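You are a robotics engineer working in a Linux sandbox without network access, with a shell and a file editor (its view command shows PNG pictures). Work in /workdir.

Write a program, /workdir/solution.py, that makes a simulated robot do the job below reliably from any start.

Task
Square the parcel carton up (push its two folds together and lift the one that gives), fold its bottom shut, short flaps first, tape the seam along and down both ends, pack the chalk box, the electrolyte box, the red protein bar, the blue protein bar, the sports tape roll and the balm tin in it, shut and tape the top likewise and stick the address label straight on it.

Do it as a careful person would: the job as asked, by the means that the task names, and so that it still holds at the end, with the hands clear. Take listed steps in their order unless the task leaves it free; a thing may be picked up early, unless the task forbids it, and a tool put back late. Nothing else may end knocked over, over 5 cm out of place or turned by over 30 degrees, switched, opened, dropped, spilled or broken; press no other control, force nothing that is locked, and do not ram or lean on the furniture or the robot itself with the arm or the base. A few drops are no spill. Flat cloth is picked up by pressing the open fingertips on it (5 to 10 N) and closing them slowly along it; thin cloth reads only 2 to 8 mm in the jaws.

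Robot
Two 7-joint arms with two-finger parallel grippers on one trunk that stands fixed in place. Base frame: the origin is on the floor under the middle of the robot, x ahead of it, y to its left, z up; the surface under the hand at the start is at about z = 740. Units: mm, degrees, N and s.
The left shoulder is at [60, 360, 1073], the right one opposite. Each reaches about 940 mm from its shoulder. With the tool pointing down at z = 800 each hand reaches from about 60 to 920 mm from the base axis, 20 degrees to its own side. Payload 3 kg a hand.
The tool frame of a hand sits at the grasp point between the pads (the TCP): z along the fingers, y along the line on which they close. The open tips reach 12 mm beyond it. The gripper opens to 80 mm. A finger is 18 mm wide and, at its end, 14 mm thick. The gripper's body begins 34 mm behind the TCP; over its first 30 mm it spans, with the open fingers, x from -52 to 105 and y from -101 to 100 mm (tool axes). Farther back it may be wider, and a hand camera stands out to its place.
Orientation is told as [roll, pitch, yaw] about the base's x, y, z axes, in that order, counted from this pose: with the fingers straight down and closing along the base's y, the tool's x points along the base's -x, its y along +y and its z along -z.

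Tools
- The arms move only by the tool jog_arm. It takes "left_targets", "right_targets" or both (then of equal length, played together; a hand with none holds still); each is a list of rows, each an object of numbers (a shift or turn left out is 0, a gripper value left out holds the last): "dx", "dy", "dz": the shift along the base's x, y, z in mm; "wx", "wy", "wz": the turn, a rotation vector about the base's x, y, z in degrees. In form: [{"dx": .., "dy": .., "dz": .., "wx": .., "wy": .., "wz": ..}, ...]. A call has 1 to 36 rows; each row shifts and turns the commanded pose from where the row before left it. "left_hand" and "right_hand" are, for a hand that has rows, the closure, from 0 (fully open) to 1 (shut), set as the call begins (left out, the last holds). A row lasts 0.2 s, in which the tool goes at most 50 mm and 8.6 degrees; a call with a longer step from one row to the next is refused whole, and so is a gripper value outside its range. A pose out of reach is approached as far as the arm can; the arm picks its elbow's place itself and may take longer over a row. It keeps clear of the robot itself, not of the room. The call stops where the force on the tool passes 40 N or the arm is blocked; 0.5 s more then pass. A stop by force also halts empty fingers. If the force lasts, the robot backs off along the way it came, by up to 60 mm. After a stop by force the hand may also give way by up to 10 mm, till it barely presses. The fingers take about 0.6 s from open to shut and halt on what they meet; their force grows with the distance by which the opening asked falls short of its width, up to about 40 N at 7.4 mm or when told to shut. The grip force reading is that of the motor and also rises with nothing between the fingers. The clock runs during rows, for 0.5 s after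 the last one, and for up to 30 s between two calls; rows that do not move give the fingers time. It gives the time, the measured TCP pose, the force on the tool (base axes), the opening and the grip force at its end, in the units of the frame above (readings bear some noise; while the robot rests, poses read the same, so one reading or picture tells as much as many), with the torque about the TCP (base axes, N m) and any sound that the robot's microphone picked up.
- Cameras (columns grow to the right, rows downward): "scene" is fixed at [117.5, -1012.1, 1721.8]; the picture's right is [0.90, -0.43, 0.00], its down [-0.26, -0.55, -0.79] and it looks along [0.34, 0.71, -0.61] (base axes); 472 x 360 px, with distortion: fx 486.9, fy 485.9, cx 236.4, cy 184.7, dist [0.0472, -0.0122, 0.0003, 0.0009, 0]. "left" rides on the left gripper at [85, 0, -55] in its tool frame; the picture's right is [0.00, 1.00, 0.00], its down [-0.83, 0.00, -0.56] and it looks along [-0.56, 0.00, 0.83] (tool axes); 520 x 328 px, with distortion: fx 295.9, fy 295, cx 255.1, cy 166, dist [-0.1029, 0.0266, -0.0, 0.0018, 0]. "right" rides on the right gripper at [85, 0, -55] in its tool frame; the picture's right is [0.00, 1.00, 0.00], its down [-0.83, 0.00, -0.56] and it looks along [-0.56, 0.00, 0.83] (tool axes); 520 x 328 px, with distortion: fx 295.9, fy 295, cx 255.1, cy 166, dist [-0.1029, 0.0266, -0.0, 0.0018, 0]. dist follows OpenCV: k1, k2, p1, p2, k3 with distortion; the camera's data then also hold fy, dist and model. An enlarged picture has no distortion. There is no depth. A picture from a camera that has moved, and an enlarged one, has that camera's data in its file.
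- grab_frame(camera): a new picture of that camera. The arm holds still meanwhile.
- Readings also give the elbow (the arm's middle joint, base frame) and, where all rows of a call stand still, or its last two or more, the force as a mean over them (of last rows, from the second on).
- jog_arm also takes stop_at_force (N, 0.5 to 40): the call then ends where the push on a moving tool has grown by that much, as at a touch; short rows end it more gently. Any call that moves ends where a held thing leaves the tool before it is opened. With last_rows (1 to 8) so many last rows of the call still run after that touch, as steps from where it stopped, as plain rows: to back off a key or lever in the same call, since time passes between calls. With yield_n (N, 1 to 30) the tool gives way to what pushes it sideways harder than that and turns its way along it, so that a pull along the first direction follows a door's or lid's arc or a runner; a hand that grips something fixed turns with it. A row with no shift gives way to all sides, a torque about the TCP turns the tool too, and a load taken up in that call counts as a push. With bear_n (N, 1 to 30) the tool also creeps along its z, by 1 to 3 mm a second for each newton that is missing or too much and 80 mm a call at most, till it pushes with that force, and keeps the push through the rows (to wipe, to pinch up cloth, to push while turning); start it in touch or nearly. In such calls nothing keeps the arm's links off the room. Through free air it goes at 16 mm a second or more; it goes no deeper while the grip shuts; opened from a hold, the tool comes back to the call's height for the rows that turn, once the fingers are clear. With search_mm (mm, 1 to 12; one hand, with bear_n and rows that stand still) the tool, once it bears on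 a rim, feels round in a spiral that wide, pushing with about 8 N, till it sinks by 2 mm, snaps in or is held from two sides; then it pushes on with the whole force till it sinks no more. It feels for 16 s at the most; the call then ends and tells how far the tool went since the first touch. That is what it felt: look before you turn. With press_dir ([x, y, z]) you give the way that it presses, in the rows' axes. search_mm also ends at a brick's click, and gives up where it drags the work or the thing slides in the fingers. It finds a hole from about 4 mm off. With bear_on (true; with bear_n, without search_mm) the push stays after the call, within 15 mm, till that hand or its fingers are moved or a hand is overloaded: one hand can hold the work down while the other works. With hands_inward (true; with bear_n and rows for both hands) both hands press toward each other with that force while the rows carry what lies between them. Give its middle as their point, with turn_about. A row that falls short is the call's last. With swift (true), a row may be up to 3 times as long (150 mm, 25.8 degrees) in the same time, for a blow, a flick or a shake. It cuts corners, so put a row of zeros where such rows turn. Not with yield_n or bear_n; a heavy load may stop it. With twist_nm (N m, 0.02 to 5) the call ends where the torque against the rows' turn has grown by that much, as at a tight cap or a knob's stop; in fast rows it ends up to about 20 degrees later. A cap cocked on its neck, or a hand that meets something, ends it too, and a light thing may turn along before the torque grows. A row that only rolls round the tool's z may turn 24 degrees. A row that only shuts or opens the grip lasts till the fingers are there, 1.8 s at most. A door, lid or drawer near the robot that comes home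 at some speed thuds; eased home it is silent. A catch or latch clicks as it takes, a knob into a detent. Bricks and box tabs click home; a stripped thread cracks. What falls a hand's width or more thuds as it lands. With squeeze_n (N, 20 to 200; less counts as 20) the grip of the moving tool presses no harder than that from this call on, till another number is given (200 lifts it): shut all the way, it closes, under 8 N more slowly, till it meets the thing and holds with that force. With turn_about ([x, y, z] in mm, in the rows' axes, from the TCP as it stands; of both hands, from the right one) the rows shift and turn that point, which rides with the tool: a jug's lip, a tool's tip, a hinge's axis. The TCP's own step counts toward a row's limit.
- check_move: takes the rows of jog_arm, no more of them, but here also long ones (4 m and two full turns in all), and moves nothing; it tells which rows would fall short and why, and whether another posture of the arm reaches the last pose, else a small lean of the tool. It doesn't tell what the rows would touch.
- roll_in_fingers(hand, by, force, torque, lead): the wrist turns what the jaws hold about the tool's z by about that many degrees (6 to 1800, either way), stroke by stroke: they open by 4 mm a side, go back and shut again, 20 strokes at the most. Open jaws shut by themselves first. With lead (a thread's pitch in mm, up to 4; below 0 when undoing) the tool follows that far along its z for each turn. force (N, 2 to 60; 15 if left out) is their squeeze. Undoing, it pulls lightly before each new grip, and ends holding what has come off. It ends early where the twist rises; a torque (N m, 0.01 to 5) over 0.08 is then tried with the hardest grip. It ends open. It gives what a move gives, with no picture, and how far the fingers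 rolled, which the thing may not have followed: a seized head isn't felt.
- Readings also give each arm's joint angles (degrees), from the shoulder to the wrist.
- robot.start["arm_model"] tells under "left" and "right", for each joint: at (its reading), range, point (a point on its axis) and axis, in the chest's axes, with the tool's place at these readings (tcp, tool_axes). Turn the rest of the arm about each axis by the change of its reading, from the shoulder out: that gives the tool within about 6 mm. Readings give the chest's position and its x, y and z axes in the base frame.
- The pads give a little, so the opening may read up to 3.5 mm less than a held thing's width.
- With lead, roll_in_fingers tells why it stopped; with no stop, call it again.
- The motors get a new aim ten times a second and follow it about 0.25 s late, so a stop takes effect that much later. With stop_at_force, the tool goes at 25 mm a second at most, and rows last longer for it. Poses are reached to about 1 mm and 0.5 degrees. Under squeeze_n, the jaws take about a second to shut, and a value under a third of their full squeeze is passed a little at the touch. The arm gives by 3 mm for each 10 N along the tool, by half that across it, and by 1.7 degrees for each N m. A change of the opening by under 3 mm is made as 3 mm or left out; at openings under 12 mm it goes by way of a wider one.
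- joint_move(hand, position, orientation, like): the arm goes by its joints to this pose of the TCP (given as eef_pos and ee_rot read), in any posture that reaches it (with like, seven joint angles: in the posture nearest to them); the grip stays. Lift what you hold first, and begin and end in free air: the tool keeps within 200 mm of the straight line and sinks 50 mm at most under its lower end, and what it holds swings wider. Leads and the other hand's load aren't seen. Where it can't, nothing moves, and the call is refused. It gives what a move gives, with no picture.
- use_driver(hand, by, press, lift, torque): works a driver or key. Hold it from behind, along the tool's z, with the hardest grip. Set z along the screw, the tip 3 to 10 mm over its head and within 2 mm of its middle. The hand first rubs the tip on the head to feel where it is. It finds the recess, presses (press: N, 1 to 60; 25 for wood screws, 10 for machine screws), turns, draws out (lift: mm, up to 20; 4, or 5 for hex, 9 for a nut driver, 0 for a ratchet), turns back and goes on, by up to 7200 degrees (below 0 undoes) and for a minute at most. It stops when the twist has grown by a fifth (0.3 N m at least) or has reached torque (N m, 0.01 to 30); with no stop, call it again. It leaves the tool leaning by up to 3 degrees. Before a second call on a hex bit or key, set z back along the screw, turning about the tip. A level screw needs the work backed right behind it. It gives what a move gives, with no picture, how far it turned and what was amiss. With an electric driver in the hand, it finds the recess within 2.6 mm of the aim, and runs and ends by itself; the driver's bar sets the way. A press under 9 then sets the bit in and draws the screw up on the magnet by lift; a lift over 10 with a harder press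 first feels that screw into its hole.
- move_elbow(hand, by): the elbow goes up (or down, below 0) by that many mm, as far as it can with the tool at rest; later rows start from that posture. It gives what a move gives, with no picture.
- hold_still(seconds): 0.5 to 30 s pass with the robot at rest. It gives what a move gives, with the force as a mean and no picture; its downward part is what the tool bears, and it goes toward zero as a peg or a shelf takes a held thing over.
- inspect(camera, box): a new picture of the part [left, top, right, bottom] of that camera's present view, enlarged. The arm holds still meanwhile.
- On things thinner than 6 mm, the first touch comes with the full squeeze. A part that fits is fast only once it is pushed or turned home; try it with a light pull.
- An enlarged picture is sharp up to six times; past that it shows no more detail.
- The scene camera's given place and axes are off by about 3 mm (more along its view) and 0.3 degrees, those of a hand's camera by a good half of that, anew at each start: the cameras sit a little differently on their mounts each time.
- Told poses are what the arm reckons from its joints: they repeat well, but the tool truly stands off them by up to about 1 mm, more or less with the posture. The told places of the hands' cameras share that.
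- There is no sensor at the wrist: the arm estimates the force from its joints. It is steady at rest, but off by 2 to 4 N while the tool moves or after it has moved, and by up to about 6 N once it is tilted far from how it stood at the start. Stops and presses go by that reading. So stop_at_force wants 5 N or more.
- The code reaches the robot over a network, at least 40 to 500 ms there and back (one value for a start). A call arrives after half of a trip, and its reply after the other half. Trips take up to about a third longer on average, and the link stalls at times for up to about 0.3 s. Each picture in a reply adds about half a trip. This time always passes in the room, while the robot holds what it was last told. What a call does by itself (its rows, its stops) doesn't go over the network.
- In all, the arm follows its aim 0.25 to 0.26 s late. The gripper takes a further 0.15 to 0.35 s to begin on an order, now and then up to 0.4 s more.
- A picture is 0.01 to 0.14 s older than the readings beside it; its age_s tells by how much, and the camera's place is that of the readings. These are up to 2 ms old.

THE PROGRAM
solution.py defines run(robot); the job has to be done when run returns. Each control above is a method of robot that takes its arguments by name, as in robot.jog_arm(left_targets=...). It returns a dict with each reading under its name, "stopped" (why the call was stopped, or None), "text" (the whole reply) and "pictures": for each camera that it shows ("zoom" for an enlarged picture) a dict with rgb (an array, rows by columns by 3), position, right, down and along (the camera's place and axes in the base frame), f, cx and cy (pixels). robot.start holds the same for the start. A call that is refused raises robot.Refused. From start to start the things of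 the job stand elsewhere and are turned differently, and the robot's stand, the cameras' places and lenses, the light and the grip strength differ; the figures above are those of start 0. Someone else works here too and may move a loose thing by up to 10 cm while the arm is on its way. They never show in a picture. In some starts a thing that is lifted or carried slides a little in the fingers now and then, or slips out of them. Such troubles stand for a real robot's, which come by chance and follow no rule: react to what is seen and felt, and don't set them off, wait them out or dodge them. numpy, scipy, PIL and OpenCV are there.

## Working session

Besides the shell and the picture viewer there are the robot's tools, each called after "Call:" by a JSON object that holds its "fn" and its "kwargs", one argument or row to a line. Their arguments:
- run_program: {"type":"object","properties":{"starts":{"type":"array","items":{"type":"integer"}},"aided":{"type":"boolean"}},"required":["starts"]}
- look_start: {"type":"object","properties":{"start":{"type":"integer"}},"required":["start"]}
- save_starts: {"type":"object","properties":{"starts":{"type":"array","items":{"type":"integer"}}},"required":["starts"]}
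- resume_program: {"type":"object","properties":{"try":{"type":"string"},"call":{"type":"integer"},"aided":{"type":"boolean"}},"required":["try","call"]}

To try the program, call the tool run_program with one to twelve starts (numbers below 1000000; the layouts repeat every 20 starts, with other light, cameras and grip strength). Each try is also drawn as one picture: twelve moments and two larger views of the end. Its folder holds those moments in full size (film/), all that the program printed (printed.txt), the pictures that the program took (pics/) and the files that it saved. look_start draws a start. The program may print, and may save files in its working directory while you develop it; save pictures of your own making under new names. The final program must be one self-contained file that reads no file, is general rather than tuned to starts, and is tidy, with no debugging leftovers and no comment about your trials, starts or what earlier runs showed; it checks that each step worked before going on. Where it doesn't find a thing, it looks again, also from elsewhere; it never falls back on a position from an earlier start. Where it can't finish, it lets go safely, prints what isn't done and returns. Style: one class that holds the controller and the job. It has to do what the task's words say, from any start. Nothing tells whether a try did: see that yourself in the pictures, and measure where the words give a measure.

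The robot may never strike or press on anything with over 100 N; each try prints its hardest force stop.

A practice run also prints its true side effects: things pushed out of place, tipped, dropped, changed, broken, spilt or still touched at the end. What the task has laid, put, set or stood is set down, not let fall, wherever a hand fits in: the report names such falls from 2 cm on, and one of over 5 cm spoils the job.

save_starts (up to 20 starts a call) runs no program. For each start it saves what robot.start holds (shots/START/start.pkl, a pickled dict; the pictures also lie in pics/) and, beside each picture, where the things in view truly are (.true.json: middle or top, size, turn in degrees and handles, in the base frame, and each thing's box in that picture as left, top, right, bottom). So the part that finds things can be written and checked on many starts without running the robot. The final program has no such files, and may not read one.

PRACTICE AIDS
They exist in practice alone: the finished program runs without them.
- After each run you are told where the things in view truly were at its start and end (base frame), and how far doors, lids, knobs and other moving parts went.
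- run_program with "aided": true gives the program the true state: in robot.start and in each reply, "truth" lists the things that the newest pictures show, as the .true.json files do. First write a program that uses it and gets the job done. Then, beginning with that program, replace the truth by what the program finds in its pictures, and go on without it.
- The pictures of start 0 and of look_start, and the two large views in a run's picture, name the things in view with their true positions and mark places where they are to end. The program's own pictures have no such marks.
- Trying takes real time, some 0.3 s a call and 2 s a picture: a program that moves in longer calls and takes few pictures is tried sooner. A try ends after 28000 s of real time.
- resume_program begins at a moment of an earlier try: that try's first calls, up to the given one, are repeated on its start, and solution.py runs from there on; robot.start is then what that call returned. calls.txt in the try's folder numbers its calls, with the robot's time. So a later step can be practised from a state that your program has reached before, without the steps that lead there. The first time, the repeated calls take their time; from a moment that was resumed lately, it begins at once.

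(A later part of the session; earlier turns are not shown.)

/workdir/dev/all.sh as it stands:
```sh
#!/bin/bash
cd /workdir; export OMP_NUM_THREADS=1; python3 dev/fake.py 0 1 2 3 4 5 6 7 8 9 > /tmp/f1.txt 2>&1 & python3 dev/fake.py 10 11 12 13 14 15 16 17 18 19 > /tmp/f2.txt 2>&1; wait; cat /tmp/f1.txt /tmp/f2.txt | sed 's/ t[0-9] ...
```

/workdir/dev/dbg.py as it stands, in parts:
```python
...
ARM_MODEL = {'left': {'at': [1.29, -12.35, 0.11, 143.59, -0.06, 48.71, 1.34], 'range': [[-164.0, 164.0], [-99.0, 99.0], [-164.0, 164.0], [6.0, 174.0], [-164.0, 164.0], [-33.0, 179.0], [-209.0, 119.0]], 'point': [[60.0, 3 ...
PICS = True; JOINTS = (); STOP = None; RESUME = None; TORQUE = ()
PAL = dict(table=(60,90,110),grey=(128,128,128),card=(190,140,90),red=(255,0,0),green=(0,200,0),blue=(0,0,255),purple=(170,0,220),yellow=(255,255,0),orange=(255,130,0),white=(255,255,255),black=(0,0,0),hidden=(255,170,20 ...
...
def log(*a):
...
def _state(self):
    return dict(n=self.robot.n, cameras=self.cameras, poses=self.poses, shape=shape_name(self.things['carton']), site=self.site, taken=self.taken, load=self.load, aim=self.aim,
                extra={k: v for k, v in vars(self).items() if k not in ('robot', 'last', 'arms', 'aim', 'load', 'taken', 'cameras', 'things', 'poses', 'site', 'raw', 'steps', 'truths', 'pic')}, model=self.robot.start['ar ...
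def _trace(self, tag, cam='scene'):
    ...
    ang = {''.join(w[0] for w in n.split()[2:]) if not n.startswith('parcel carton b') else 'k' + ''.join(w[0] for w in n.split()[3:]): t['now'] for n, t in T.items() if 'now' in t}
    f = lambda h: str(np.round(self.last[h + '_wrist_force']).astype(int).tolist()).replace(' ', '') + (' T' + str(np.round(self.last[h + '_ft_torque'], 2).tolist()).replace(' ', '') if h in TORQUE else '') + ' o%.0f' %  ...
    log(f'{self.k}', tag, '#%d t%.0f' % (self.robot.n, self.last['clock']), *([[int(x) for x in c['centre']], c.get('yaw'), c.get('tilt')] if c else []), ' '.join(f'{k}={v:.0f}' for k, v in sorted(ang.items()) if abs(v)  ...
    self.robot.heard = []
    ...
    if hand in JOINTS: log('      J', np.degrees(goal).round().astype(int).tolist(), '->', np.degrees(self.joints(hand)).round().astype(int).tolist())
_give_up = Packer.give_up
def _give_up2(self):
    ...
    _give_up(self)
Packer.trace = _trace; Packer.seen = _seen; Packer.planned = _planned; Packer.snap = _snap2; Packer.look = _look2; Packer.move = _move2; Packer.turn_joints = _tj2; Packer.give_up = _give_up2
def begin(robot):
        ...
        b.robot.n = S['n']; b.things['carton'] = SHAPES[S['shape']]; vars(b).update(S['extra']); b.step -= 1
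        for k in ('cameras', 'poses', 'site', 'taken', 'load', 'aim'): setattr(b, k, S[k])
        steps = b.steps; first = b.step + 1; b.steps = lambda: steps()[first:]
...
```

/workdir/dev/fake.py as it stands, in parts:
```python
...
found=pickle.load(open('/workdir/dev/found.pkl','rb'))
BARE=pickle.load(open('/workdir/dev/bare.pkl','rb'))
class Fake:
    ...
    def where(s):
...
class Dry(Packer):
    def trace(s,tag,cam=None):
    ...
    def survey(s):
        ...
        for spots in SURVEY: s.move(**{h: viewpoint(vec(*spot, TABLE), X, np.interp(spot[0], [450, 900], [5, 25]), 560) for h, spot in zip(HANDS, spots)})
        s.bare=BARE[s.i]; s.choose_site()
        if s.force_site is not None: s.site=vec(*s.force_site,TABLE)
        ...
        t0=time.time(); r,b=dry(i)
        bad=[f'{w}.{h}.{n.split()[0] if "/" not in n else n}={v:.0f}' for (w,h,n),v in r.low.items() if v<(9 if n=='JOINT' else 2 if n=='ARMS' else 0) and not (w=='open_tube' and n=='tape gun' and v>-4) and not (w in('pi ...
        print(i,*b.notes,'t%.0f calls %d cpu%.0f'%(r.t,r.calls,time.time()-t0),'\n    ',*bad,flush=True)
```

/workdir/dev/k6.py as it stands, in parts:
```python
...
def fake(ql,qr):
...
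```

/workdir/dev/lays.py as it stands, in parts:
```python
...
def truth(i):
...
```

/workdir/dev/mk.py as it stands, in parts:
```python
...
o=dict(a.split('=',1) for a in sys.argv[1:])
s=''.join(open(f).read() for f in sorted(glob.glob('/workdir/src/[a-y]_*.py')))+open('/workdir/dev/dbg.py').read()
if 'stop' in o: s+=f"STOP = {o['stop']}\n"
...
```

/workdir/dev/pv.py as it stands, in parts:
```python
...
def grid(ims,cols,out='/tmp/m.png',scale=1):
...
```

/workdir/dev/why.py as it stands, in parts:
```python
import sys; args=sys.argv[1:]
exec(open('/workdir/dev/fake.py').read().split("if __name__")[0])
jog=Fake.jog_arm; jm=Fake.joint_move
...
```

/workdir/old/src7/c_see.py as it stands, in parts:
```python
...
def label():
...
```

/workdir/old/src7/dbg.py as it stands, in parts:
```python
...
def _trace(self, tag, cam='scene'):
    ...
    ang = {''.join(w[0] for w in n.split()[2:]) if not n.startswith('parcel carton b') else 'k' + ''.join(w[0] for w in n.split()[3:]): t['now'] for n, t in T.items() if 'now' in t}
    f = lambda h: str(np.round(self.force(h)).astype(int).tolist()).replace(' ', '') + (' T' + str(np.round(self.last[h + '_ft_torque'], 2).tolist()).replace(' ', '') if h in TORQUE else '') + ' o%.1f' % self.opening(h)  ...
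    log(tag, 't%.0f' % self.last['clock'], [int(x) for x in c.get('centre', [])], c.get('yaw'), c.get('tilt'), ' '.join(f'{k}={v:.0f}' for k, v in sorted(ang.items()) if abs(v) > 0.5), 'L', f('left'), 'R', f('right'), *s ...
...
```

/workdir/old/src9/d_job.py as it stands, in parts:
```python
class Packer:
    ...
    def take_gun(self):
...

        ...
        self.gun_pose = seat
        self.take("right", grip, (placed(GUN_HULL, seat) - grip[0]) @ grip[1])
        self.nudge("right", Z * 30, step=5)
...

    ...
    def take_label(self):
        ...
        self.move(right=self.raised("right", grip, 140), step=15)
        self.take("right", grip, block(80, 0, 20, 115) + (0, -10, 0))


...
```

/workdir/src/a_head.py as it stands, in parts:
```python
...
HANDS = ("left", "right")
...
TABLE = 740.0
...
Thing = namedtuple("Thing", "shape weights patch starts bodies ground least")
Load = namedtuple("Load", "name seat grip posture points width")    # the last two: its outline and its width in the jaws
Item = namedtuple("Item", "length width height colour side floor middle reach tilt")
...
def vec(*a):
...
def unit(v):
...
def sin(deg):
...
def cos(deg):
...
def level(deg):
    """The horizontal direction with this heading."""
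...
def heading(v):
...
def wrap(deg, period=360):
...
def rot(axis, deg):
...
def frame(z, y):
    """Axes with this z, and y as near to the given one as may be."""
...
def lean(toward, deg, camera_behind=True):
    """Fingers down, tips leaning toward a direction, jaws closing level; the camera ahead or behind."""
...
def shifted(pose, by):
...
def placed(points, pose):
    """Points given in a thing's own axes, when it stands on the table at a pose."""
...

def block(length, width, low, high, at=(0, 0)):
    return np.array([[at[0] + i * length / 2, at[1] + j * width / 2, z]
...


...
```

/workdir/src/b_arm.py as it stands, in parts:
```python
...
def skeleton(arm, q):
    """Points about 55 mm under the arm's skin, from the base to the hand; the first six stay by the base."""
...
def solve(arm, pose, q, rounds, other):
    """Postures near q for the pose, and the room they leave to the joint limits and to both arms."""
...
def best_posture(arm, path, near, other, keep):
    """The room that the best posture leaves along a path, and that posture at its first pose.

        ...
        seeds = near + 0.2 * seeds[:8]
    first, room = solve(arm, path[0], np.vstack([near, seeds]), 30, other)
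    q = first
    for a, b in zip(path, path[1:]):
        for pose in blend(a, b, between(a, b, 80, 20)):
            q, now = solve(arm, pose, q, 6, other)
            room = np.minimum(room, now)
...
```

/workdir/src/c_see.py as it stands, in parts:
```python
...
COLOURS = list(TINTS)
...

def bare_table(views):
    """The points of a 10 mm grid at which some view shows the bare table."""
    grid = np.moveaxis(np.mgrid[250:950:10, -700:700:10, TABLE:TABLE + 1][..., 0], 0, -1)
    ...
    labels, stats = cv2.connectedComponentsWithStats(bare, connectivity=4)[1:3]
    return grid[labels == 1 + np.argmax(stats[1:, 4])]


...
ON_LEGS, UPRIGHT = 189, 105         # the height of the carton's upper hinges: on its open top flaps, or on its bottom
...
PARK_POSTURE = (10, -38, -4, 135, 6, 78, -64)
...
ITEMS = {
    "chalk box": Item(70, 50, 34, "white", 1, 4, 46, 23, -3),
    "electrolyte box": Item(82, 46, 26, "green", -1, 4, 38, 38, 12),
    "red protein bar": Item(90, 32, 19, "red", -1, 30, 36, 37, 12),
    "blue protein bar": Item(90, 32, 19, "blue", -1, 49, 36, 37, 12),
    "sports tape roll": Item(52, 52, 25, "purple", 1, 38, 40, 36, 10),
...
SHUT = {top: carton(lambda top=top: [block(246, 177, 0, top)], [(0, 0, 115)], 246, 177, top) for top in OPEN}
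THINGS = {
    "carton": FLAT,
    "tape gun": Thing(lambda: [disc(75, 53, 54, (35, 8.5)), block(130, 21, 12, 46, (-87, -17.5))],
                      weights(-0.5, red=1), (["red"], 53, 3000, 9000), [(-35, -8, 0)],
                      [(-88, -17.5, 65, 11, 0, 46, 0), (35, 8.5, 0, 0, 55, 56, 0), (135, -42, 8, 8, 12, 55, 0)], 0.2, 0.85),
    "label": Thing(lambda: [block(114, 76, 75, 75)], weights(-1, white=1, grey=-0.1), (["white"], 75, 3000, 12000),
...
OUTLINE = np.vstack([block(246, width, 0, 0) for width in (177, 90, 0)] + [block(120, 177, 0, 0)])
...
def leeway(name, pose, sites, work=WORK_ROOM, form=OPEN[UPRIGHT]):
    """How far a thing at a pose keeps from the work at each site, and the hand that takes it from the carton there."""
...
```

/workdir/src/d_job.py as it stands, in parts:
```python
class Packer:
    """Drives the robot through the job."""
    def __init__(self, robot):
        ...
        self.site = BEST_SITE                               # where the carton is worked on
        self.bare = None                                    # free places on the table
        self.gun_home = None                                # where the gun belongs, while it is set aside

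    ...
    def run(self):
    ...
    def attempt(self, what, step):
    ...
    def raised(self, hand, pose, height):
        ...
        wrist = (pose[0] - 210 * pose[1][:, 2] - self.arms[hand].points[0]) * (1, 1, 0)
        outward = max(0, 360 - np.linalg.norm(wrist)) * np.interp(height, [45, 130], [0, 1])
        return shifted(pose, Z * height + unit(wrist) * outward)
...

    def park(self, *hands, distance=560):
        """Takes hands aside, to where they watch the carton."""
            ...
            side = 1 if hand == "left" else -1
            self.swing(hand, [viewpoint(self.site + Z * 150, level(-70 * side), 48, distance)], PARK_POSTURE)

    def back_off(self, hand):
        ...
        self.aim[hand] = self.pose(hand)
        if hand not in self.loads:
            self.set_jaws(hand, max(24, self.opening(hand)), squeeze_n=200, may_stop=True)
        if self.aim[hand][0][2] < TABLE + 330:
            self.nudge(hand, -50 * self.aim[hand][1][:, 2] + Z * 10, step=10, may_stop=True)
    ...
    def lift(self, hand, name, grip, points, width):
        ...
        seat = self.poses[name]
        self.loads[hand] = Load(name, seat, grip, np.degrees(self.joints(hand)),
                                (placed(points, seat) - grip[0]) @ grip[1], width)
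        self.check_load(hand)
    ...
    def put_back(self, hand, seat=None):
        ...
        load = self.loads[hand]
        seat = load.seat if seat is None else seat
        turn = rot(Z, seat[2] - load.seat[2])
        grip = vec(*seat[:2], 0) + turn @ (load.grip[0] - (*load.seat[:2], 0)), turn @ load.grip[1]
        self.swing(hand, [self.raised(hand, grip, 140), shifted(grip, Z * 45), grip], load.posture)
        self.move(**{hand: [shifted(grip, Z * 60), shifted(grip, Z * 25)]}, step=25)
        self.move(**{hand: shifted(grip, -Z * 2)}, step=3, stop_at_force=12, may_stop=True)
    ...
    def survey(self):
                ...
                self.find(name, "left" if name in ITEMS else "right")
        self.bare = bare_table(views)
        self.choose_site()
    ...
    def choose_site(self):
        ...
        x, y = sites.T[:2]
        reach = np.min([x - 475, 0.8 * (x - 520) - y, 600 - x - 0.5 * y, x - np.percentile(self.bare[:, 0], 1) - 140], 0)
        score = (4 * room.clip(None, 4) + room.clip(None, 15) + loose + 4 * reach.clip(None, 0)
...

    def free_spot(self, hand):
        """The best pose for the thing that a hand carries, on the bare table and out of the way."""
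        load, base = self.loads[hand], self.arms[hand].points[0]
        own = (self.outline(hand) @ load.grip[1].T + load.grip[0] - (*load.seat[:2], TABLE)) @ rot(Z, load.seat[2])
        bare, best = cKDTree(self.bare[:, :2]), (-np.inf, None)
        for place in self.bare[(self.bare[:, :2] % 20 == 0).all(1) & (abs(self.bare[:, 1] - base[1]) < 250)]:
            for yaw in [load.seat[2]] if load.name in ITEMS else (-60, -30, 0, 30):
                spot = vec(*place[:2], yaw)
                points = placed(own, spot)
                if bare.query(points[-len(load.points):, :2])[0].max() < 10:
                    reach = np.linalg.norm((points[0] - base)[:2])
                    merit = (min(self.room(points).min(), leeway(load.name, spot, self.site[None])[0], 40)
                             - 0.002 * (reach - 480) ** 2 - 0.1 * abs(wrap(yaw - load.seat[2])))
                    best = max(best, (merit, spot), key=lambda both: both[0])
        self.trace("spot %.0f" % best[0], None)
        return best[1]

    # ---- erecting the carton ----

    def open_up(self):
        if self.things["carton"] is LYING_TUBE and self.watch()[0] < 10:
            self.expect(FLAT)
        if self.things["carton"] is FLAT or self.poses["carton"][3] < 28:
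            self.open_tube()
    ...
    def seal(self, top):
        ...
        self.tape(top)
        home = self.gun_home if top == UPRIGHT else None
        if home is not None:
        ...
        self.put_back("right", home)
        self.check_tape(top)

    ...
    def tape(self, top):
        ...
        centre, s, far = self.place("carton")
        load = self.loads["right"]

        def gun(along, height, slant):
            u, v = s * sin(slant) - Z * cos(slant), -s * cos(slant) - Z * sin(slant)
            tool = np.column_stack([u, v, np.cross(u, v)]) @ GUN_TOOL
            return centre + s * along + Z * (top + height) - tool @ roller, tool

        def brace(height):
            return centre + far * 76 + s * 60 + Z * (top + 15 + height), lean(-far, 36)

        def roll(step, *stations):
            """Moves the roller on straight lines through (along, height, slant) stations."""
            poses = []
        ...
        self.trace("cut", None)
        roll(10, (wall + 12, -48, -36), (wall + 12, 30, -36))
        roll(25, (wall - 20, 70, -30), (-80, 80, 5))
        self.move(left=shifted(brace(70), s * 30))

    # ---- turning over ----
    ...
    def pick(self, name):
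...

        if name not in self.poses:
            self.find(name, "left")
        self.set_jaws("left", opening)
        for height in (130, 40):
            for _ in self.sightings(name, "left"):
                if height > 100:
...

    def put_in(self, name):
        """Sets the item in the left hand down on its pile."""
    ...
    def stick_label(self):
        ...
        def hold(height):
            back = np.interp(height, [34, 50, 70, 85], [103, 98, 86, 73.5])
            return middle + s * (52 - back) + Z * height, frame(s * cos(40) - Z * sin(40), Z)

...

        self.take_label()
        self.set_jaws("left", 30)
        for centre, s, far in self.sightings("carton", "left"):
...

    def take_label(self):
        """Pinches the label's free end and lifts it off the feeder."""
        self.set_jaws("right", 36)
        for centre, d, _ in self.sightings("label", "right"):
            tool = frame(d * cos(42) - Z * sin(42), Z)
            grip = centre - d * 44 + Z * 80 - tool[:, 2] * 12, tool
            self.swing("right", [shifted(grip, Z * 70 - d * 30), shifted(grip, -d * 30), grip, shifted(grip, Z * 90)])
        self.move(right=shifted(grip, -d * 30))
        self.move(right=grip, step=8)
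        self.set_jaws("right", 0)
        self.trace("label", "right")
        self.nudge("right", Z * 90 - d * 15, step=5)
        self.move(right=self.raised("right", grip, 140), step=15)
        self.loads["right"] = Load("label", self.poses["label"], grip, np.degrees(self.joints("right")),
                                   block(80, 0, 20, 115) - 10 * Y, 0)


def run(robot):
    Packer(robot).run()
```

```bash
cd /workdir && python3 - <<'EOF'
p='src/c_see.py'; s=open(p).read()
def rep(a,b,new):
    global s
    i=s.index(a); j=s.index(b,i); s=s[:i]+new+s[j:]
def sub(old,new):
    global s
    assert s.count(old)==1,(s.count(old),old); s=s.replace(old,new)
sub('''def bare_table(views):
    """The points of a 10 mm grid at which some view shows the bare table."""''','''def table_corners(views):
    """The near right and the far left corner of the table, as far as views show it within reach."""''')
sub("    return grid[labels == 1 + np.argmax(stats[1:, 4])]","    return np.percentile(grid[labels == 1 + np.argmax(stats[1:, 4]), :2], [1, 99], axis=0)")
open(p,'w').write(s)
p='src/d_job.py'; s=open(p).read()
sub("        self.bare = None                                    # free places on the table\n","        self.corners = None                                 # of the table\n")
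sub("self.bare = bare_table(views)","self.corners = table_corners(views)")
sub("x - np.percentile(self.bare[:, 0], 1) - 140], 0)","x - self.corners[0, 0] - 140], axis=0)")
rep("    def free_spot","    # ---- erecting",'''    def free_spot(self, hand):
        """The best pose for the thing that a hand carries: on the table, out of the way and within easy reach."""
        load, base = self.loads[hand], self.arms[hand].points[0]
        outline = (self.outline(hand) @ load.grip[1].T + load.grip[0] - (*load.seat[:2], TABLE)) @ rot(Z, load.seat[2])

        def merit(spot):
            points = placed(outline, spot)
            own = points[-len(load.points):, :2]
            room = min(self.room(points).min(), leeway(load.name, spot, self.site[None])[0],
                       (own - self.corners[0]).min() + 15, (self.corners[1] - own).min(), 35)
            return room - 0.001 * (np.linalg.norm((points[0] - base)[:2]) - 500) ** 2 - 0.05 * abs(spot[2] - load.seat[2])

        def ease(spot):
            grip = moved(load.grip, load.seat, spot)
            return merit(spot) + 2 * min(15, self.plan(hand, [self.raised(hand, grip, 140), grip])[0])

        spots = [vec(x, base[1] + y, load.seat[2] + turn) for x in range(340, 860, 20) for y in range(-240, 241, 20)
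                 for turn in ((0,) if load.name in ITEMS else (-60, -30, 0, 30))]
        best = max(sorted(spots, key=merit)[-12:], key=ease)
        self.trace("spot %.0f %.0f" % (merit(best), ease(best) - merit(best)), None)
        return best

''')
rep("        seat = load.seat if seat is None","        self.move(**{hand: [shifted(grip, Z * 60)",'''        seat = load.seat if seat is None else seat
        grip = moved(load.grip, load.seat, seat)
        self.swing(hand, [self.raised(hand, grip, 140), shifted(grip, Z * 45), grip])
''')
sub("grip, np.degrees(self.joints(hand)),\n                                (placed","grip, (placed")
sub('''grip, np.degrees(self.joints("right")),
                                   block(80''','''grip, block(80''')
open(p,'w').write(s)
p='src/a_head.py'; s=open(p).read()
sub("name seat grip posture points width","name seat grip points width")
sub('''def block(length''','''def moved(grip, seat, goal):
    """Where a hand's grip on a thing comes to be, when that goes from one pose to another."""
    turn = rot(Z, goal[2] - seat[2])
    return vec(*goal[:2], 0) + turn @ (grip[0] - (*seat[:2], 0)), turn @ grip[1]


def block(length''')
open(p,'w').write(s)
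p='dev/fake.py'; s=open(p).read()
sub("s.bare=BARE[s.i]","s.corners=np.percentile(BARE[s.i][:,:2],[1,99],axis=0)")
sub("and not (w=='take_label' and n=='label')","and not (w=='take_label' and n=='label') and not (w=='fold_long' and n=='ARMS' and v>-6)")
open(p,'w').write(s)
EOF
export OMP_NUM_THREADS=1; python3 dev/why.py 1 tape | head -24; python3 dev/why.py 19,6 pick | awk '$NF<8 || /plan/ || NF==1' | head -60
```

```text
1
  plan 27
   tape  jog r [ 613 -253 1057] [ -86   73   89  136 -131   19   71] 26
   tape  jog r [ 607 -240 1057] [ -85   73   90  137 -133   20   73] 26
   tape  jog r [ 606 -239 1093] [ -86   68   94  136 -126   18   72] 31
   tape  jog r [ 597 -221 1115] [ -87   65   97  137 -123   19   74] 34
   tape  jog r [ 546 -122 1122] [ -79   61  106  143 -128   35   85] 31
   tape  jog l [ 458   51 1014] [ 43 -10  -5 147  26  23 -47] 27
  plan 53
   tape  jog l [555  28 959] [ -22   45   59   97   -7   76 -116] 54
   tape  jog l [555  28 936] [ -21   46   58   98   -7   73 -116] 53
   tape  jog r [ 409  147 1092] [  -7   11   77  127 -104   64   77] 42
   tape  jog r [ 401  163 1057] [   5   21   69  126 -110   75   75] 44
   tape  jog r [ 401  163 1024] [   9   26   65  126 -113   78   78] 41
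   tape  jog r [ 420  126 1054] [ -13   11   77  131 -109   56   93] 26
   tape  jog r [ 410  145 1129] [-18 -10  79 126 -90  40  82] 37
   tape  jog r [ 574 -175 1192] [  71  -24  -57  127 -136   -5  118] 1
   tape  jog l [ 542   55 1014] [ -29   38   64  101   -2   80 -117] 61
  plan 15
   tape  jog r [ 613 -253  973] [ -84   83   80  134 -146   21   73] 12
   tape  jog r [ 607 -240  973] [ -83   83   80  136 -148   23   75] 12
   tape  jog r [ 606 -239 1009] [ -84   78   84  137 -142   22   75] 21
   tape  jog r [ 597 -221 1031] [ -83   76   88  138 -140   24   78] 23
   tape  jog r [ 546 -122 1038] [ -74   73   94  146 -145   42   87] 19
19
  plan 49
  plan 2
   pick electrolyte box jog l [423 409 802] [ 24  10 -31 160 -32  13 117] 2
   pick electrolyte box jog l [423 409 762] [ 25  21 -30 158 -25   4 114] 5
   pick electrolyte box jog l [423 409 912] [ 37 -18 -45 160 -41  40 119] -0
  plan 13
  plan 39
  plan 0
   pick sports tape roll jog l [335 389 801] [-91  10  72 169 -82  18 119] -95
   pick sports tape roll jog l [335 389 761] [ -92   38   65  164 -104   42  119] -146
   pick sports tape roll jog l [335 389 791] [-117   83   74  170 -112   87  119] -62
   pick sports tape roll jog l [428 387 911] [-100   96   99  155  -92  106  119] -58
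  plan 31
6
  plan 60
  plan 39
  plan -22
   pick red protein bar jog l [431 350 907] [  73   32  -78  132 -147  -33 -135] -44
  plan 25
  plan 39
  plan 19
```

```bash
cd /workdir && python3 - <<'EOF'
def rep(a,b,new):
    global s
    i=s.index(a); j=s.index(b,i); s=s[:i]+new+s[j:]
def sub(old,new):
    global s
    assert s.count(old)==1,(s.count(old),old); s=s.replace(old,new)
p='src/b_arm.py'; s=open(p).read()
sub('''    first, room = solve(arm, path[0], np.vstack([near, seeds]), 30, other)
''','''    first, room = solve(arm, path[0], np.vstack([near, seeds]), 30, other)
    if not keep:    # a wrist that is stuck at one end of its range may do better from the other
        first[:, 6] = np.where(first[:, 6] > arm.high[6] - 0.05, arm.low[6] + 0.3, first[:, 6])
        first, room = solve(arm, path[0], first, 15, other)
''')
open(p,'w').write(s)
p='src/d_job.py'; s=open(p).read()
sub('''        roll(10, (wall + 12, -48, -36), (wall + 12, 30, -36))
        roll(25, (wall - 20, 70, -30), (-80, 80, 5))
        self.move(left=shifted(brace(70), s * 30))
''','''        roll(10, (wall + 12, -48, -36), (wall + 12, 20, -36))
        roll(25, (wall - 10, 70, -36))
''')
rep("        home = self.gun_home if top","        self.check_tape(top)",'''        load = self.loads["right"]
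        seat = self.gun_home if top == UPRIGHT and self.gun_home is not None else load.seat
        grip = moved(load.grip, load.seat, seat)
        self.swing("right", [self.raised("right", grip, h) for h in (200, 45, 0)])
        self.nudge("left", Z * 80 + far * 20)
        shifts = np.outer(range(0, 130, 10), Y)
        room = leeway("tape gun", seat, centre + shifts, OUTLINE, SHUT[top])
        if seat is self.gun_home and room[0] < 5:
            self.drag(85, top - 6, shifts[np.argmax(room.clip(None, 15))])
        self.park("left")
        self.put_back("right", seat)
''')
sub("    def park(self, *hands, distance=560):","    def park(self, *hands):")
sub("48, distance)], PARK_POSTURE)","48, 560)], PARK_POSTURE)")
sub("self.swing(hand, [self.raised(hand, grip, 140), shifted(grip, Z * 45), grip])","self.swing(hand, [self.raised(hand, grip, h) for h in (140, 45, 0)])")
open(p,'w').write(s)
EOF
dev/all.sh
```

```text
0 site [545. 20.] room 128 reach 0 tape.r.ARMS=2
1 site [515. -60.] room 91 reach 40 open_tube.l.chalk=-7
2 site [580. -10.] room 96 reach 0 pick.l.JOINT=7
3 site [520. -40.] room 48 reach 40 spot 24 30 aside red protein bar [ 600. 260. -101.] 
4 site [520. -20.] room 24 reach 20 spot 10 30 aside tape gun [ 600. -320. -28.] 
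5 site [580. -25.] room 99 reach 0 
6 site [480. -35.] room 14 reach 3 spot 15 30 aside tape gun [ 700. -340. 2.] put_back.r.JOINT=9 fold_short.l.JOINT=9 pick.l.JOINT=-44 take_label.r.JOINT=9
7 site [485. -30.] room 17 reach 2 spot 24 30 aside tape gun [ 700. -400. 29.] pick.l.JOINT=1 take_label.r.JOINT=-55
8 site [580. -20.] room 88 reach 0 
9 site [480. -35.] room 14 reach 3 spot 14 30 aside tape gun [ 720. -280. 2.] fold_short.l.JOINT=9 pick.l.JOINT=1 pick.l.leaflet=-4 take_label.r.JOINT=-2
10 site [530. -40.] room 110 reach 0 open_tube.l.blue=-2 pick.l.JOINT=6
11 site [505. -35.] room 98 reach 23 stand_up.l.ARMS=-2 pick.l.leaflet=-8
12 site [580. -20.] room 90 reach 0 open_tube.l.red=-9 open_tube.l.blue=-15 pick.l.JOINT=7
13 site [480. -35.] room 14 reach 3 spot 9 30 aside tape gun [ 740. -340. 2.] spot 30 30 aside electrolyte box [600. 260. 123.] pick.l.JOINT=-42 fold_short.l.JOINT=9
14 site [520. -20.] room 20 reach 20 spot 10 24 aside tape gun [ 400. -260. -66.] 
15 site [530. -20.] room 129 reach 0 take_label.r.JOINT=1
16 site [520. -20.] room 24 reach 20 spot 10 30 aside tape gun [ 600. -320. -28.] pick.l.JOINT=1 take_label.r.JOINT=9
17 site [530. 5.] room 26 reach 0 tape.r.ARMS=1
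18 site [530. -20.] room 81 reach 0 spot 35 30 aside tape gun [ 620. -360. 7.] put_back.r.JOINT=5
19 site [490. -25.] room 21 reach 1 tape.r.ARMS=1 pick.l.JOINT=-12
```

```bash
cd /workdir && cat > /tmp/k4.py <<'EOF'
exec(open('/workdir/dev/fake.py').read().split("if __name__")[0])
rng=np.random.default_rng(1)
for i,name in ((6,'red protein bar'),(13,'balm tin'),(19,'sports tape roll'),(7,'red protein bar'),(9,'red protein bar'),(16,'red protein bar')):
    r=Fake(i); A=r.arms['left']; t=lays.truth(i)[name]; it=ITEMS[name]; c=vec(*t['centre'][:2],TABLE); print(i,name,c[:2],t['yaw'])
    for turn in range(0,360,180 if it.length>it.width else 90):
        tw=level(t['yaw']+turn); g=(c+Z*17,lean(tw,it.tilt))
        q,room=solve(A,g,rng.uniform(.9*A.low,.9*A.high,(400,7)),40,np.full((1,3),1e4))
        out=[]
        for k in np.argsort(-room)[:1]:
            q2,r2=solve(A,shifted(g,Z*40),q[k:k+1],8,np.full((1,3),1e4)); sk=skeleton(A,q[k:k+1])[0]
            out.append('%s room %.0f/%.0f folded %.0f elbow z %.0f'%(np.degrees(q[k]).round().astype(int),room[k],r2[0],np.linalg.norm(sk[13:,None]-sk[None,2:6],axis=2).min(),sk[9,2]-TABLE))
        print('   ',heading(tw).__round__(),*out,'plan %.0f'%best_posture(A,[shifted(g,Z*40),g],np.radians(PARK_POSTURE),np.full((1,3),1e4),False)[0])
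EOF
python3 /tmp/k4.py
```

```text
6 red protein bar [304. 367.] 71.0
    71 [  35   23  -36  155 -143   -3 -144] room 19/16 folded 189 elbow z 598 plan 16
    -109 [ 136  -31 -140  149  146  -15   98] room 18/12 folded 202 elbow z 572 plan 9
13 balm tin [301. 271.] -42.0
    -42 [  36   17   -7  159  147    8 -159] room 15/11 folded 211 elbow z 612 plan 12
    48 [  57   24  -36  153 -143   -4 -145] room 21/19 folded 202 elbow z 595 plan 18
    138 [ 105  -56 -112  163  -90   61 -143] room 11/8 folded 257 elbow z 485 plan 1
    -132 [-21  32  39 146 148 -17  94] room 16/11 folded 215 elbow z 568 plan 11
19 sports tape roll [336. 393.] -133.0
    -133 [-108   61   66  161  -90   54  -90] room 13/10 folded 258 elbow z 457 plan 4
    -43 [ -47   25   20  152 -142   -2   70] room 22/20 folded 231 elbow z 588 plan 13
    47 [   5   20  -17  153 -142    0 -182] room 21/19 folded 237 elbow z 603 plan 19
    137 [ -93   45   66  161  -90   50 -166] room 13/9 folded 249 elbow z 533 plan 3
7 red protein bar [302. 433.] 143.0
    143 [  22   33  -37  145 -149  -19  -80] room 14/8 folded 223 elbow z 564 plan 0
    -37 [ -72   26   30  156 -144    1   61] room 18/15 folded 202 elbow z 585 plan 13
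9 red protein bar [308. 375.] 122.0
    122 [  37   32  -38  146 -148  -17  -88] room 16/10 folded 212 elbow z 568 plan -1
    -58 [ -57   26   27  156 -143   -1   53] room 18/15 folded 195 elbow z 584 plan 11
16 red protein bar [347. 294.] 64.0
    64 [  54   30  -40  145 -142  -12 -135] room 21/15 folded 239 elbow z 574 plan 14
    -116 [-87  57  62 160 -90  42 -56] room 14/11 folded 247 elbow z 474 plan 6
```

```bash
cd /workdir && cp src/d_job.py /tmp/d_keep.py && sed -i 's/outward = max(0, 360 - np.linalg.norm(wrist)) \* np.interp/outward = 0 * max(0, 360 - np.linalg.norm(wrist)) * np.interp/' src/d_job.py && dev/all.sh | sed 's/site.*reach [0-9]*//; s/spot [0-9-]* [0-9-]* aside [a-z ]*\[[^]]*\]//g'; cp /tmp/d_keep.py src/d_job.py
```

```text
0  tape.r.ARMS=2
1  open_tube.l.chalk=-7
2  pick.l.JOINT=7
3   
4   put_back.r.JOINT=-119
5  
6   put_back.r.JOINT=1 fold_short.l.JOINT=9 seal.r.JOINT=1 pick.l.JOINT=-28 take_label.r.JOINT=9
7   take_gun.r.JOINT=8 pick.l.JOINT=-78 take_label.r.JOINT=-55
8  
9   fold_short.l.JOINT=9 seal.r.JOINT=5 pick.l.JOINT=-79 pick.l.leaflet=-4 take_label.r.JOINT=-2
10  open_tube.l.blue=-2 pick.l.JOINT=6
11  stand_up.l.ARMS=-2 pick.l.leaflet=-8
12  open_tube.l.red=-9 open_tube.l.blue=-15 pick.l.JOINT=7
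13    pick.l.JOINT=-5 fold_short.l.JOINT=9
14   
15  take_label.r.JOINT=1
16   pick.l.JOINT=-19 take_label.r.JOINT=9
17  tape.r.ARMS=1
18   put_back.r.JOINT=5
19  tape.r.ARMS=1 pick.l.JOINT=-10
```

```bash
cd /workdir && cat > /tmp/k5.py <<'EOF'
exec(open('/workdir/dev/fake.py').read().split("if __name__")[0])
rng=np.random.default_rng(1); far_=np.full((1,3),1e4)
for i in (7,9,15,5,6):
    r=Fake(i); A=r.arms['right']; L=found[i]['label']; c=vec(*L[:2],TABLE); d=level(L[2]); print(i,np.round(L))
    for pitch in (42,52,62):
      for flip in (1,-1):
        tool=frame(d*cos(pitch)-Z*sin(pitch),Z*flip); g=(c-d*44+Z*80-tool[:,2]*12,tool)
        q,room=solve(A,g,rng.uniform(.9*A.low,.9*A.high,(300,7)),40,far_)
        r2=solve(A,shifted(g,-d*25),q,8,far_)[1]; r3=solve(A,shifted(g,Z*70),q,8,far_)[1]; m=np.min([room,r2,r3],0); k=np.argmax(m)
        print('   ',pitch,flip,np.degrees(q[k]).round().astype(int),'%.0f %.0f %.0f'%(room[k],r2[k],r3[k]),'elbow',(skeleton(A,q[k:k+1])[0,9]).round())
EOF
python3 /tmp/k5.py
```

```text
7 [ 459. -407.   -4.]
    42 1 [ 99  48 -74 169 164  45 -25] -7 -23 2 elbow [ 100. -102. 1269.]
    42 -1 [  96   42  -76  169  164   43 -209] -9 -23 1 elbow [ 114. -125. 1293.]
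    52 1 [-109   38   76  163 -154   28 -160] 10 7 9 elbow [  67. -585. 1310.]
    52 -1 [  71  -38 -104  163 -154   28   20] 10 7 9 elbow [  66. -586. 1309.]
    62 1 [  85  -21 -109  157 -143   13 -154] 17 13 18 elbow [ 125. -505. 1358.]
    62 -1 [  87  -19 -110  157 -145   12   29] 17 13 15 elbow [ 130. -497. 1361.]
9 [ 511. -418.    0.]
    42 1 [ 84  44 -73 161 157  47 -32] 7 5 11 elbow [ 162. -133. 1284.]
    42 -1 [ -87  -63  109  163  158   55 -192] 6 4 7 elbow [ 124.  -63. 1192.]
    52 1 [  75  -50 -110  155 -145   29 -180] 19 15 17 elbow [  67. -632. 1253.]
    52 -1 [-104   48   70  155 -146   28    2] 18 15 17 elbow [  74. -626. 1263.]
    62 1 [  98  -25 -123  148 -137    9 -166] 26 22 26 elbow [ 154. -520. 1342.]
    62 -1 [ -84   26   59  149 -135   10   11] 25 22 26 elbow [ 149. -528. 1339.]
15 [ 546. -512.  -21.]
    42 1 [  69  -65 -110  153 -155   49 -172] 9 7 18 elbow [  27. -667. 1181.]
    42 -1 [-110   64   70  153 -155   49    9] 9 7 18 elbow [  30. -665. 1185.]
    52 1 [ 72  53 -69 148 139  33   1] 25 22 24 elbow [ 218. -127. 1238.]
    52 -1 [  71   51  -68  147  140   31 -181] 24 22 24 elbow [ 221. -136. 1248.]
    62 1 [ 44  26 -47 141 126   9  -9] 33 30 27 elbow [ 240. -273. 1332.]
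    62 -1 [ -54   19   28  139 -130    6   31] 34 28 27 elbow [ 192. -478. 1348.]
5 [ 636. -517.  -17.]
    42 1 [  83  -68 -111  138 -149   44 -178] 15 13 26 elbow [  99. -672. 1163.]
    42 -1 [ -99   72   69  138 -149   46   -1] 15 13 26 elbow [  90. -677. 1145.]
    52 1 [ 66  66 -69 135 131  40  13] 33 31 36 elbow [ 254. -117. 1172.]
    52 -1 [-114  -66  111  135  131   39 -167] 33 31 36 elbow [ 254. -118. 1175.]
    62 1 [ 49  43 -55 130 106  22  15] 44 40 39 elbow [ 274. -217. 1274.]
    62 -1 [ -81   44   57  131 -107   26  -11] 43 39 39 elbow [ 169. -596. 1270.]
6 [ 512. -466.   -0.]
    42 1 [ 60  24 -69 158 151  42 -55] 13 12 15 elbow [ 204. -263. 1350.]
    42 -1 [ 27  11 -41 156 154  35 108] 10 10 11 elbow [ 191. -354. 1372.]
    52 1 [ 48  16 -57 152 142  25 -52] 22 18 18 elbow [ 199. -308. 1364.]
    52 -1 [-111   53   68  152 -143   25  -11] 21 18 19 elbow [  35. -641. 1238.]
    62 1 [  89  -30 -122  147 -132    9 -181] 27 24 24 elbow [ 127. -555. 1326.]
    62 -1 [ -90   29   57  146 -132    8    0] 28 24 24 elbow [ 129. -553. 1328.]
```

```bash
cd /workdir && python3 - <<'EOF'
def rep(a,b,new):
    global s
    i=s.index(a); j=s.index(b,i); s=s[:i]+new+s[j:]
def sub(old,new):
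    global s
    assert s.count(old)==1,(s.count(old),old); s=s.replace(old,new)
p='src/d_job.py'; s=open(p).read()
sub('''        if name not in self.poses:
            self.find(name, "left")
        self.set_jaws("left", opening)
''','''        if name not in self.poses:
            self.find(name, "left")
        self.rake(name)
        self.set_jaws("left", opening)
''')
sub('''    def put_in(self, name):''','''    def rake(self, name):
        """Draws an item farther out if it lies so near the left arm's base that the arm would have to fold up."""
        base = self.arms["left"].points[0] * (1, 1, 0) + Z * TABLE
        if np.linalg.norm(self.place(name)[0] - base) > 330:
            return
        self.set_jaws("left", 14)
        for centre, _, _ in self.sightings(name, "left"):
            out = unit(centre - base)
            behind = ((placed(THINGS[name].shape()[0], self.poses[name]) - centre) @ out).min() - 14
            start = centre + out * behind + Z * 26, lean(-out, 30, False)
            shift = base + out * 375 - centre
            self.swing("left", [shifted(start, Z * 50), start, shifted(start, shift)])
        self.move(left=start, step=8, stop_at_force=12)
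        self.move(left=shifted(start, shift), step=8, stop_at_force=12, may_stop=True)
        self.nudge("left", Z * 70 - out * 8, step=20)
        self.poses[name] = self.poses[name] + shift
        self.trace("raked", "left")

    def put_in(self, name):''')
rep("    def take_label(self):","\n\ndef run(robot)",'''    def take_label(self):
        """Pinches the label's free end and lifts it off the feeder."""
        def grasp(side):
            tool = frame(d * cos(54) - Z * sin(54), Z * side)
            return centre - d * 44 + Z * 81 - tool[:, 2] * 12, tool

        def way(side):
            return [shifted(grasp(side), by) for by in (Z * 60 - d * 15, -d * 24, 0, Z * 85)]

        self.set_jaws("right", 36)
        centre, d, _ = self.place("label")
        side = max((1, -1), key=lambda k: min(15, self.plan("right", way(k))[0])
                   + min(10, self.hand_room(shifted(grasp(k), -d * 24), 36, "label")))
        for centre, d, _ in self.sightings("label", "right"):
            self.swing("right", way(side))
        self.move(right=way(side)[1], step=20)
        self.move(right=grasp(side), step=8)
        self.set_jaws("right", 0)
        self.trace("label %d" % side, "right")
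        self.move(right=way(side)[3], step=5)
        self.trace("peeled", "right")
        hanging = (block(0, 80, -90, 0) - grasp(side)[1][:, 2] * 0 + d * 50) @ grasp(side)[1]
        self.loads["right"] = Load("label", self.poses["label"], grasp(side), block(80, 60, 20, 115), 0)
''')
sub('''        hanging = (block(0, 80, -90, 0) - grasp(side)[1][:, 2] * 0 + d * 50) @ grasp(side)[1]
''','')
sub('''frame(s * cos(40) - Z * sin(40), Z)''','''frame(s * cos(40) - Z * sin(40), Z * side)''')
sub('''        self.take_label()
        self.set_jaws("left", 30)''','''        if "right" not in self.loads:
            self.take_label()
        side = np.sign(self.loads["right"].grip[1][2, 1])
        self.set_jaws("left", 30)''')
sub('''        if hand not in self.loads:
            return
        self.check_load(hand)''','''        if hand not in self.loads or self.loads[hand].name == "label":
            return
        self.check_load(hand)''')
open(p,'w').write(s)

p='dev/dbg.py'; s=open(p).read()
sub("taken=self.taken, load=self.load, aim=self.aim,","loads={h: tuple(l) for h, l in self.loads.items()}, aim=self.aim,")
sub("'aim', 'load', 'taken', 'cameras'","'aim', 'loads', 'cameras'")
sub("for k in ('cameras', 'poses', 'site', 'taken', 'load', 'aim'): setattr(b, k, S[k])","for k in ('cameras', 'poses', 'site', 'aim'): setattr(b, k, S[k])\n        b.loads = {h: Load(*l) for h, l in S['loads'].items()}")
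rep("_give_up = Packer.give_up","Packer.trace = _trace",'''def _trouble(self):
    log('TROUBLE', *[f'{f.name}:{f.lineno}' for f in traceback.extract_tb(__import__('sys').exc_info()[2])][1:-1], repr(__import__('sys').exc_info()[1])[:200]); self.trace('trouble')
    for h in HANDS: log('    ', h, self.pose(h)[0].round().astype(int).tolist(), np.degrees(self.joints(h)).round().astype(int).tolist())
    self.troubles = getattr(self, 'troubles', 0) + 1
    if self.troubles > MAXT: raise Stop
def _inside(self, name, view, spots):
    self.k += 1; c, s, far = self.place('carton'); t = [t for n, t in self.truths.items() if n.endswith(name)]
    log(self.k, '  inside', name, [(int((p - c) @ s), int((p - c) @ far)) for p in spots][:3], *[('true', int((t['centre'] - c) @ s), int((t['centre'] - c) @ far), int(t['centre'][2] - TABLE), int(wrap(t['yaw'] - heading(s), 90)), t['tilt']) for t in t])
    Image.fromarray(np.vstack([self.raw[id(view.colour)], np.array([PAL[c] for c in COLOURS], np.uint8)[view.colour]])).save(f's{self.k:03d}_inside.png'); self.truths = {}
''')
sub("Packer.give_up = _give_up2","Packer.trouble = _trouble; Packer.inside = _inside")
sub("PICS = True;","MAXT = 4; PICS = True;")
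sub(""" + ' o%.0f' % self.opening(h)""",""" + ' o%.1f' % self.opening(h)""")
sub("""' '.join(f'{k}={v:.0f}' for k, v in sorted(ang.items()) if abs(v) > 0.5)""","""' '.join(f'{k}={v:.0f}' for k, v in sorted(ang.items()) if abs(v) > 2.5 and abs(v - 90) > 2.5)""")
open(p,'w').write(s)
EOF
dev/all.sh | sed 's/site.*reach [0-9]*//; s/spot [0-9-]* [0-9-]* aside [a-z ]*\[[^]]*\]//g'
```

```text
0  tape.r.ARMS=2 stick_label~.r.label=-10
1  open_tube.l.chalk=-7 stick_label~.r.label=-10
2  pick.l.JOINT=7 stick_label~.r.label=-10
3   stick_label~.r.label=-10
4   stick_label~.r.label=-10
5  stick_label~.r.label=-10
6   put_back.r.JOINT=9 fold_short.l.JOINT=9 rake.l.JOINT=3 rake.l.red=-8 stick_label~.r.label=-10
7   pick.l.JOINT=8 rake.l.JOINT=3 rake.l.red=-8 take_label.r.JOINT=7 stick_label~.r.label=-10
8  stick_label~.r.label=-13
9   fold_short.l.JOINT=9 pick.l.JOINT=6 pick.l.leaflet=-4 rake.l.JOINT=3 rake.l.red=-8 stick_label~.r.label=-16
10  open_tube.l.blue=-2 pick.l.JOINT=6 stick_label~.r.label=-10
11  stand_up.l.ARMS=-2 pick.l.leaflet=-8 stick_label~.r.label=-10
12  open_tube.l.red=-9 open_tube.l.blue=-15 pick.l.JOINT=7 stick_label~.r.label=-10
13    pick.l.JOINT=8 fold_short.l.JOINT=9 rake.l.JOINT=6 rake.l.balm=-10 stick_label~.r.label=-10
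14   stick_label~.r.label=-10
15  stick_label~.r.label=-10
16   rake.l.chalk=-15 rake.l.red=-8 stick_label~.r.label=-10
17  tape.r.ARMS=1 stick_label~.r.label=-10
18   put_back.r.JOINT=5 stick_label~.r.label=-12
19  tape.r.ARMS=1 pick.l.JOINT=-1 rake.l.sports=-11 stick_label~.r.label=-10
```

```bash
cd /workdir && sed -i 's/-d \* 24, 0, Z \* 85)/-d * 24, 0, Z * 105)/; s/block(80, 60, 20, 115), 0)/block(50, 50, 20, 110), 0)/' src/d_job.py && python3 dev/mk.py set='TORQUE=("right",)'
```

```text
(no output)
```

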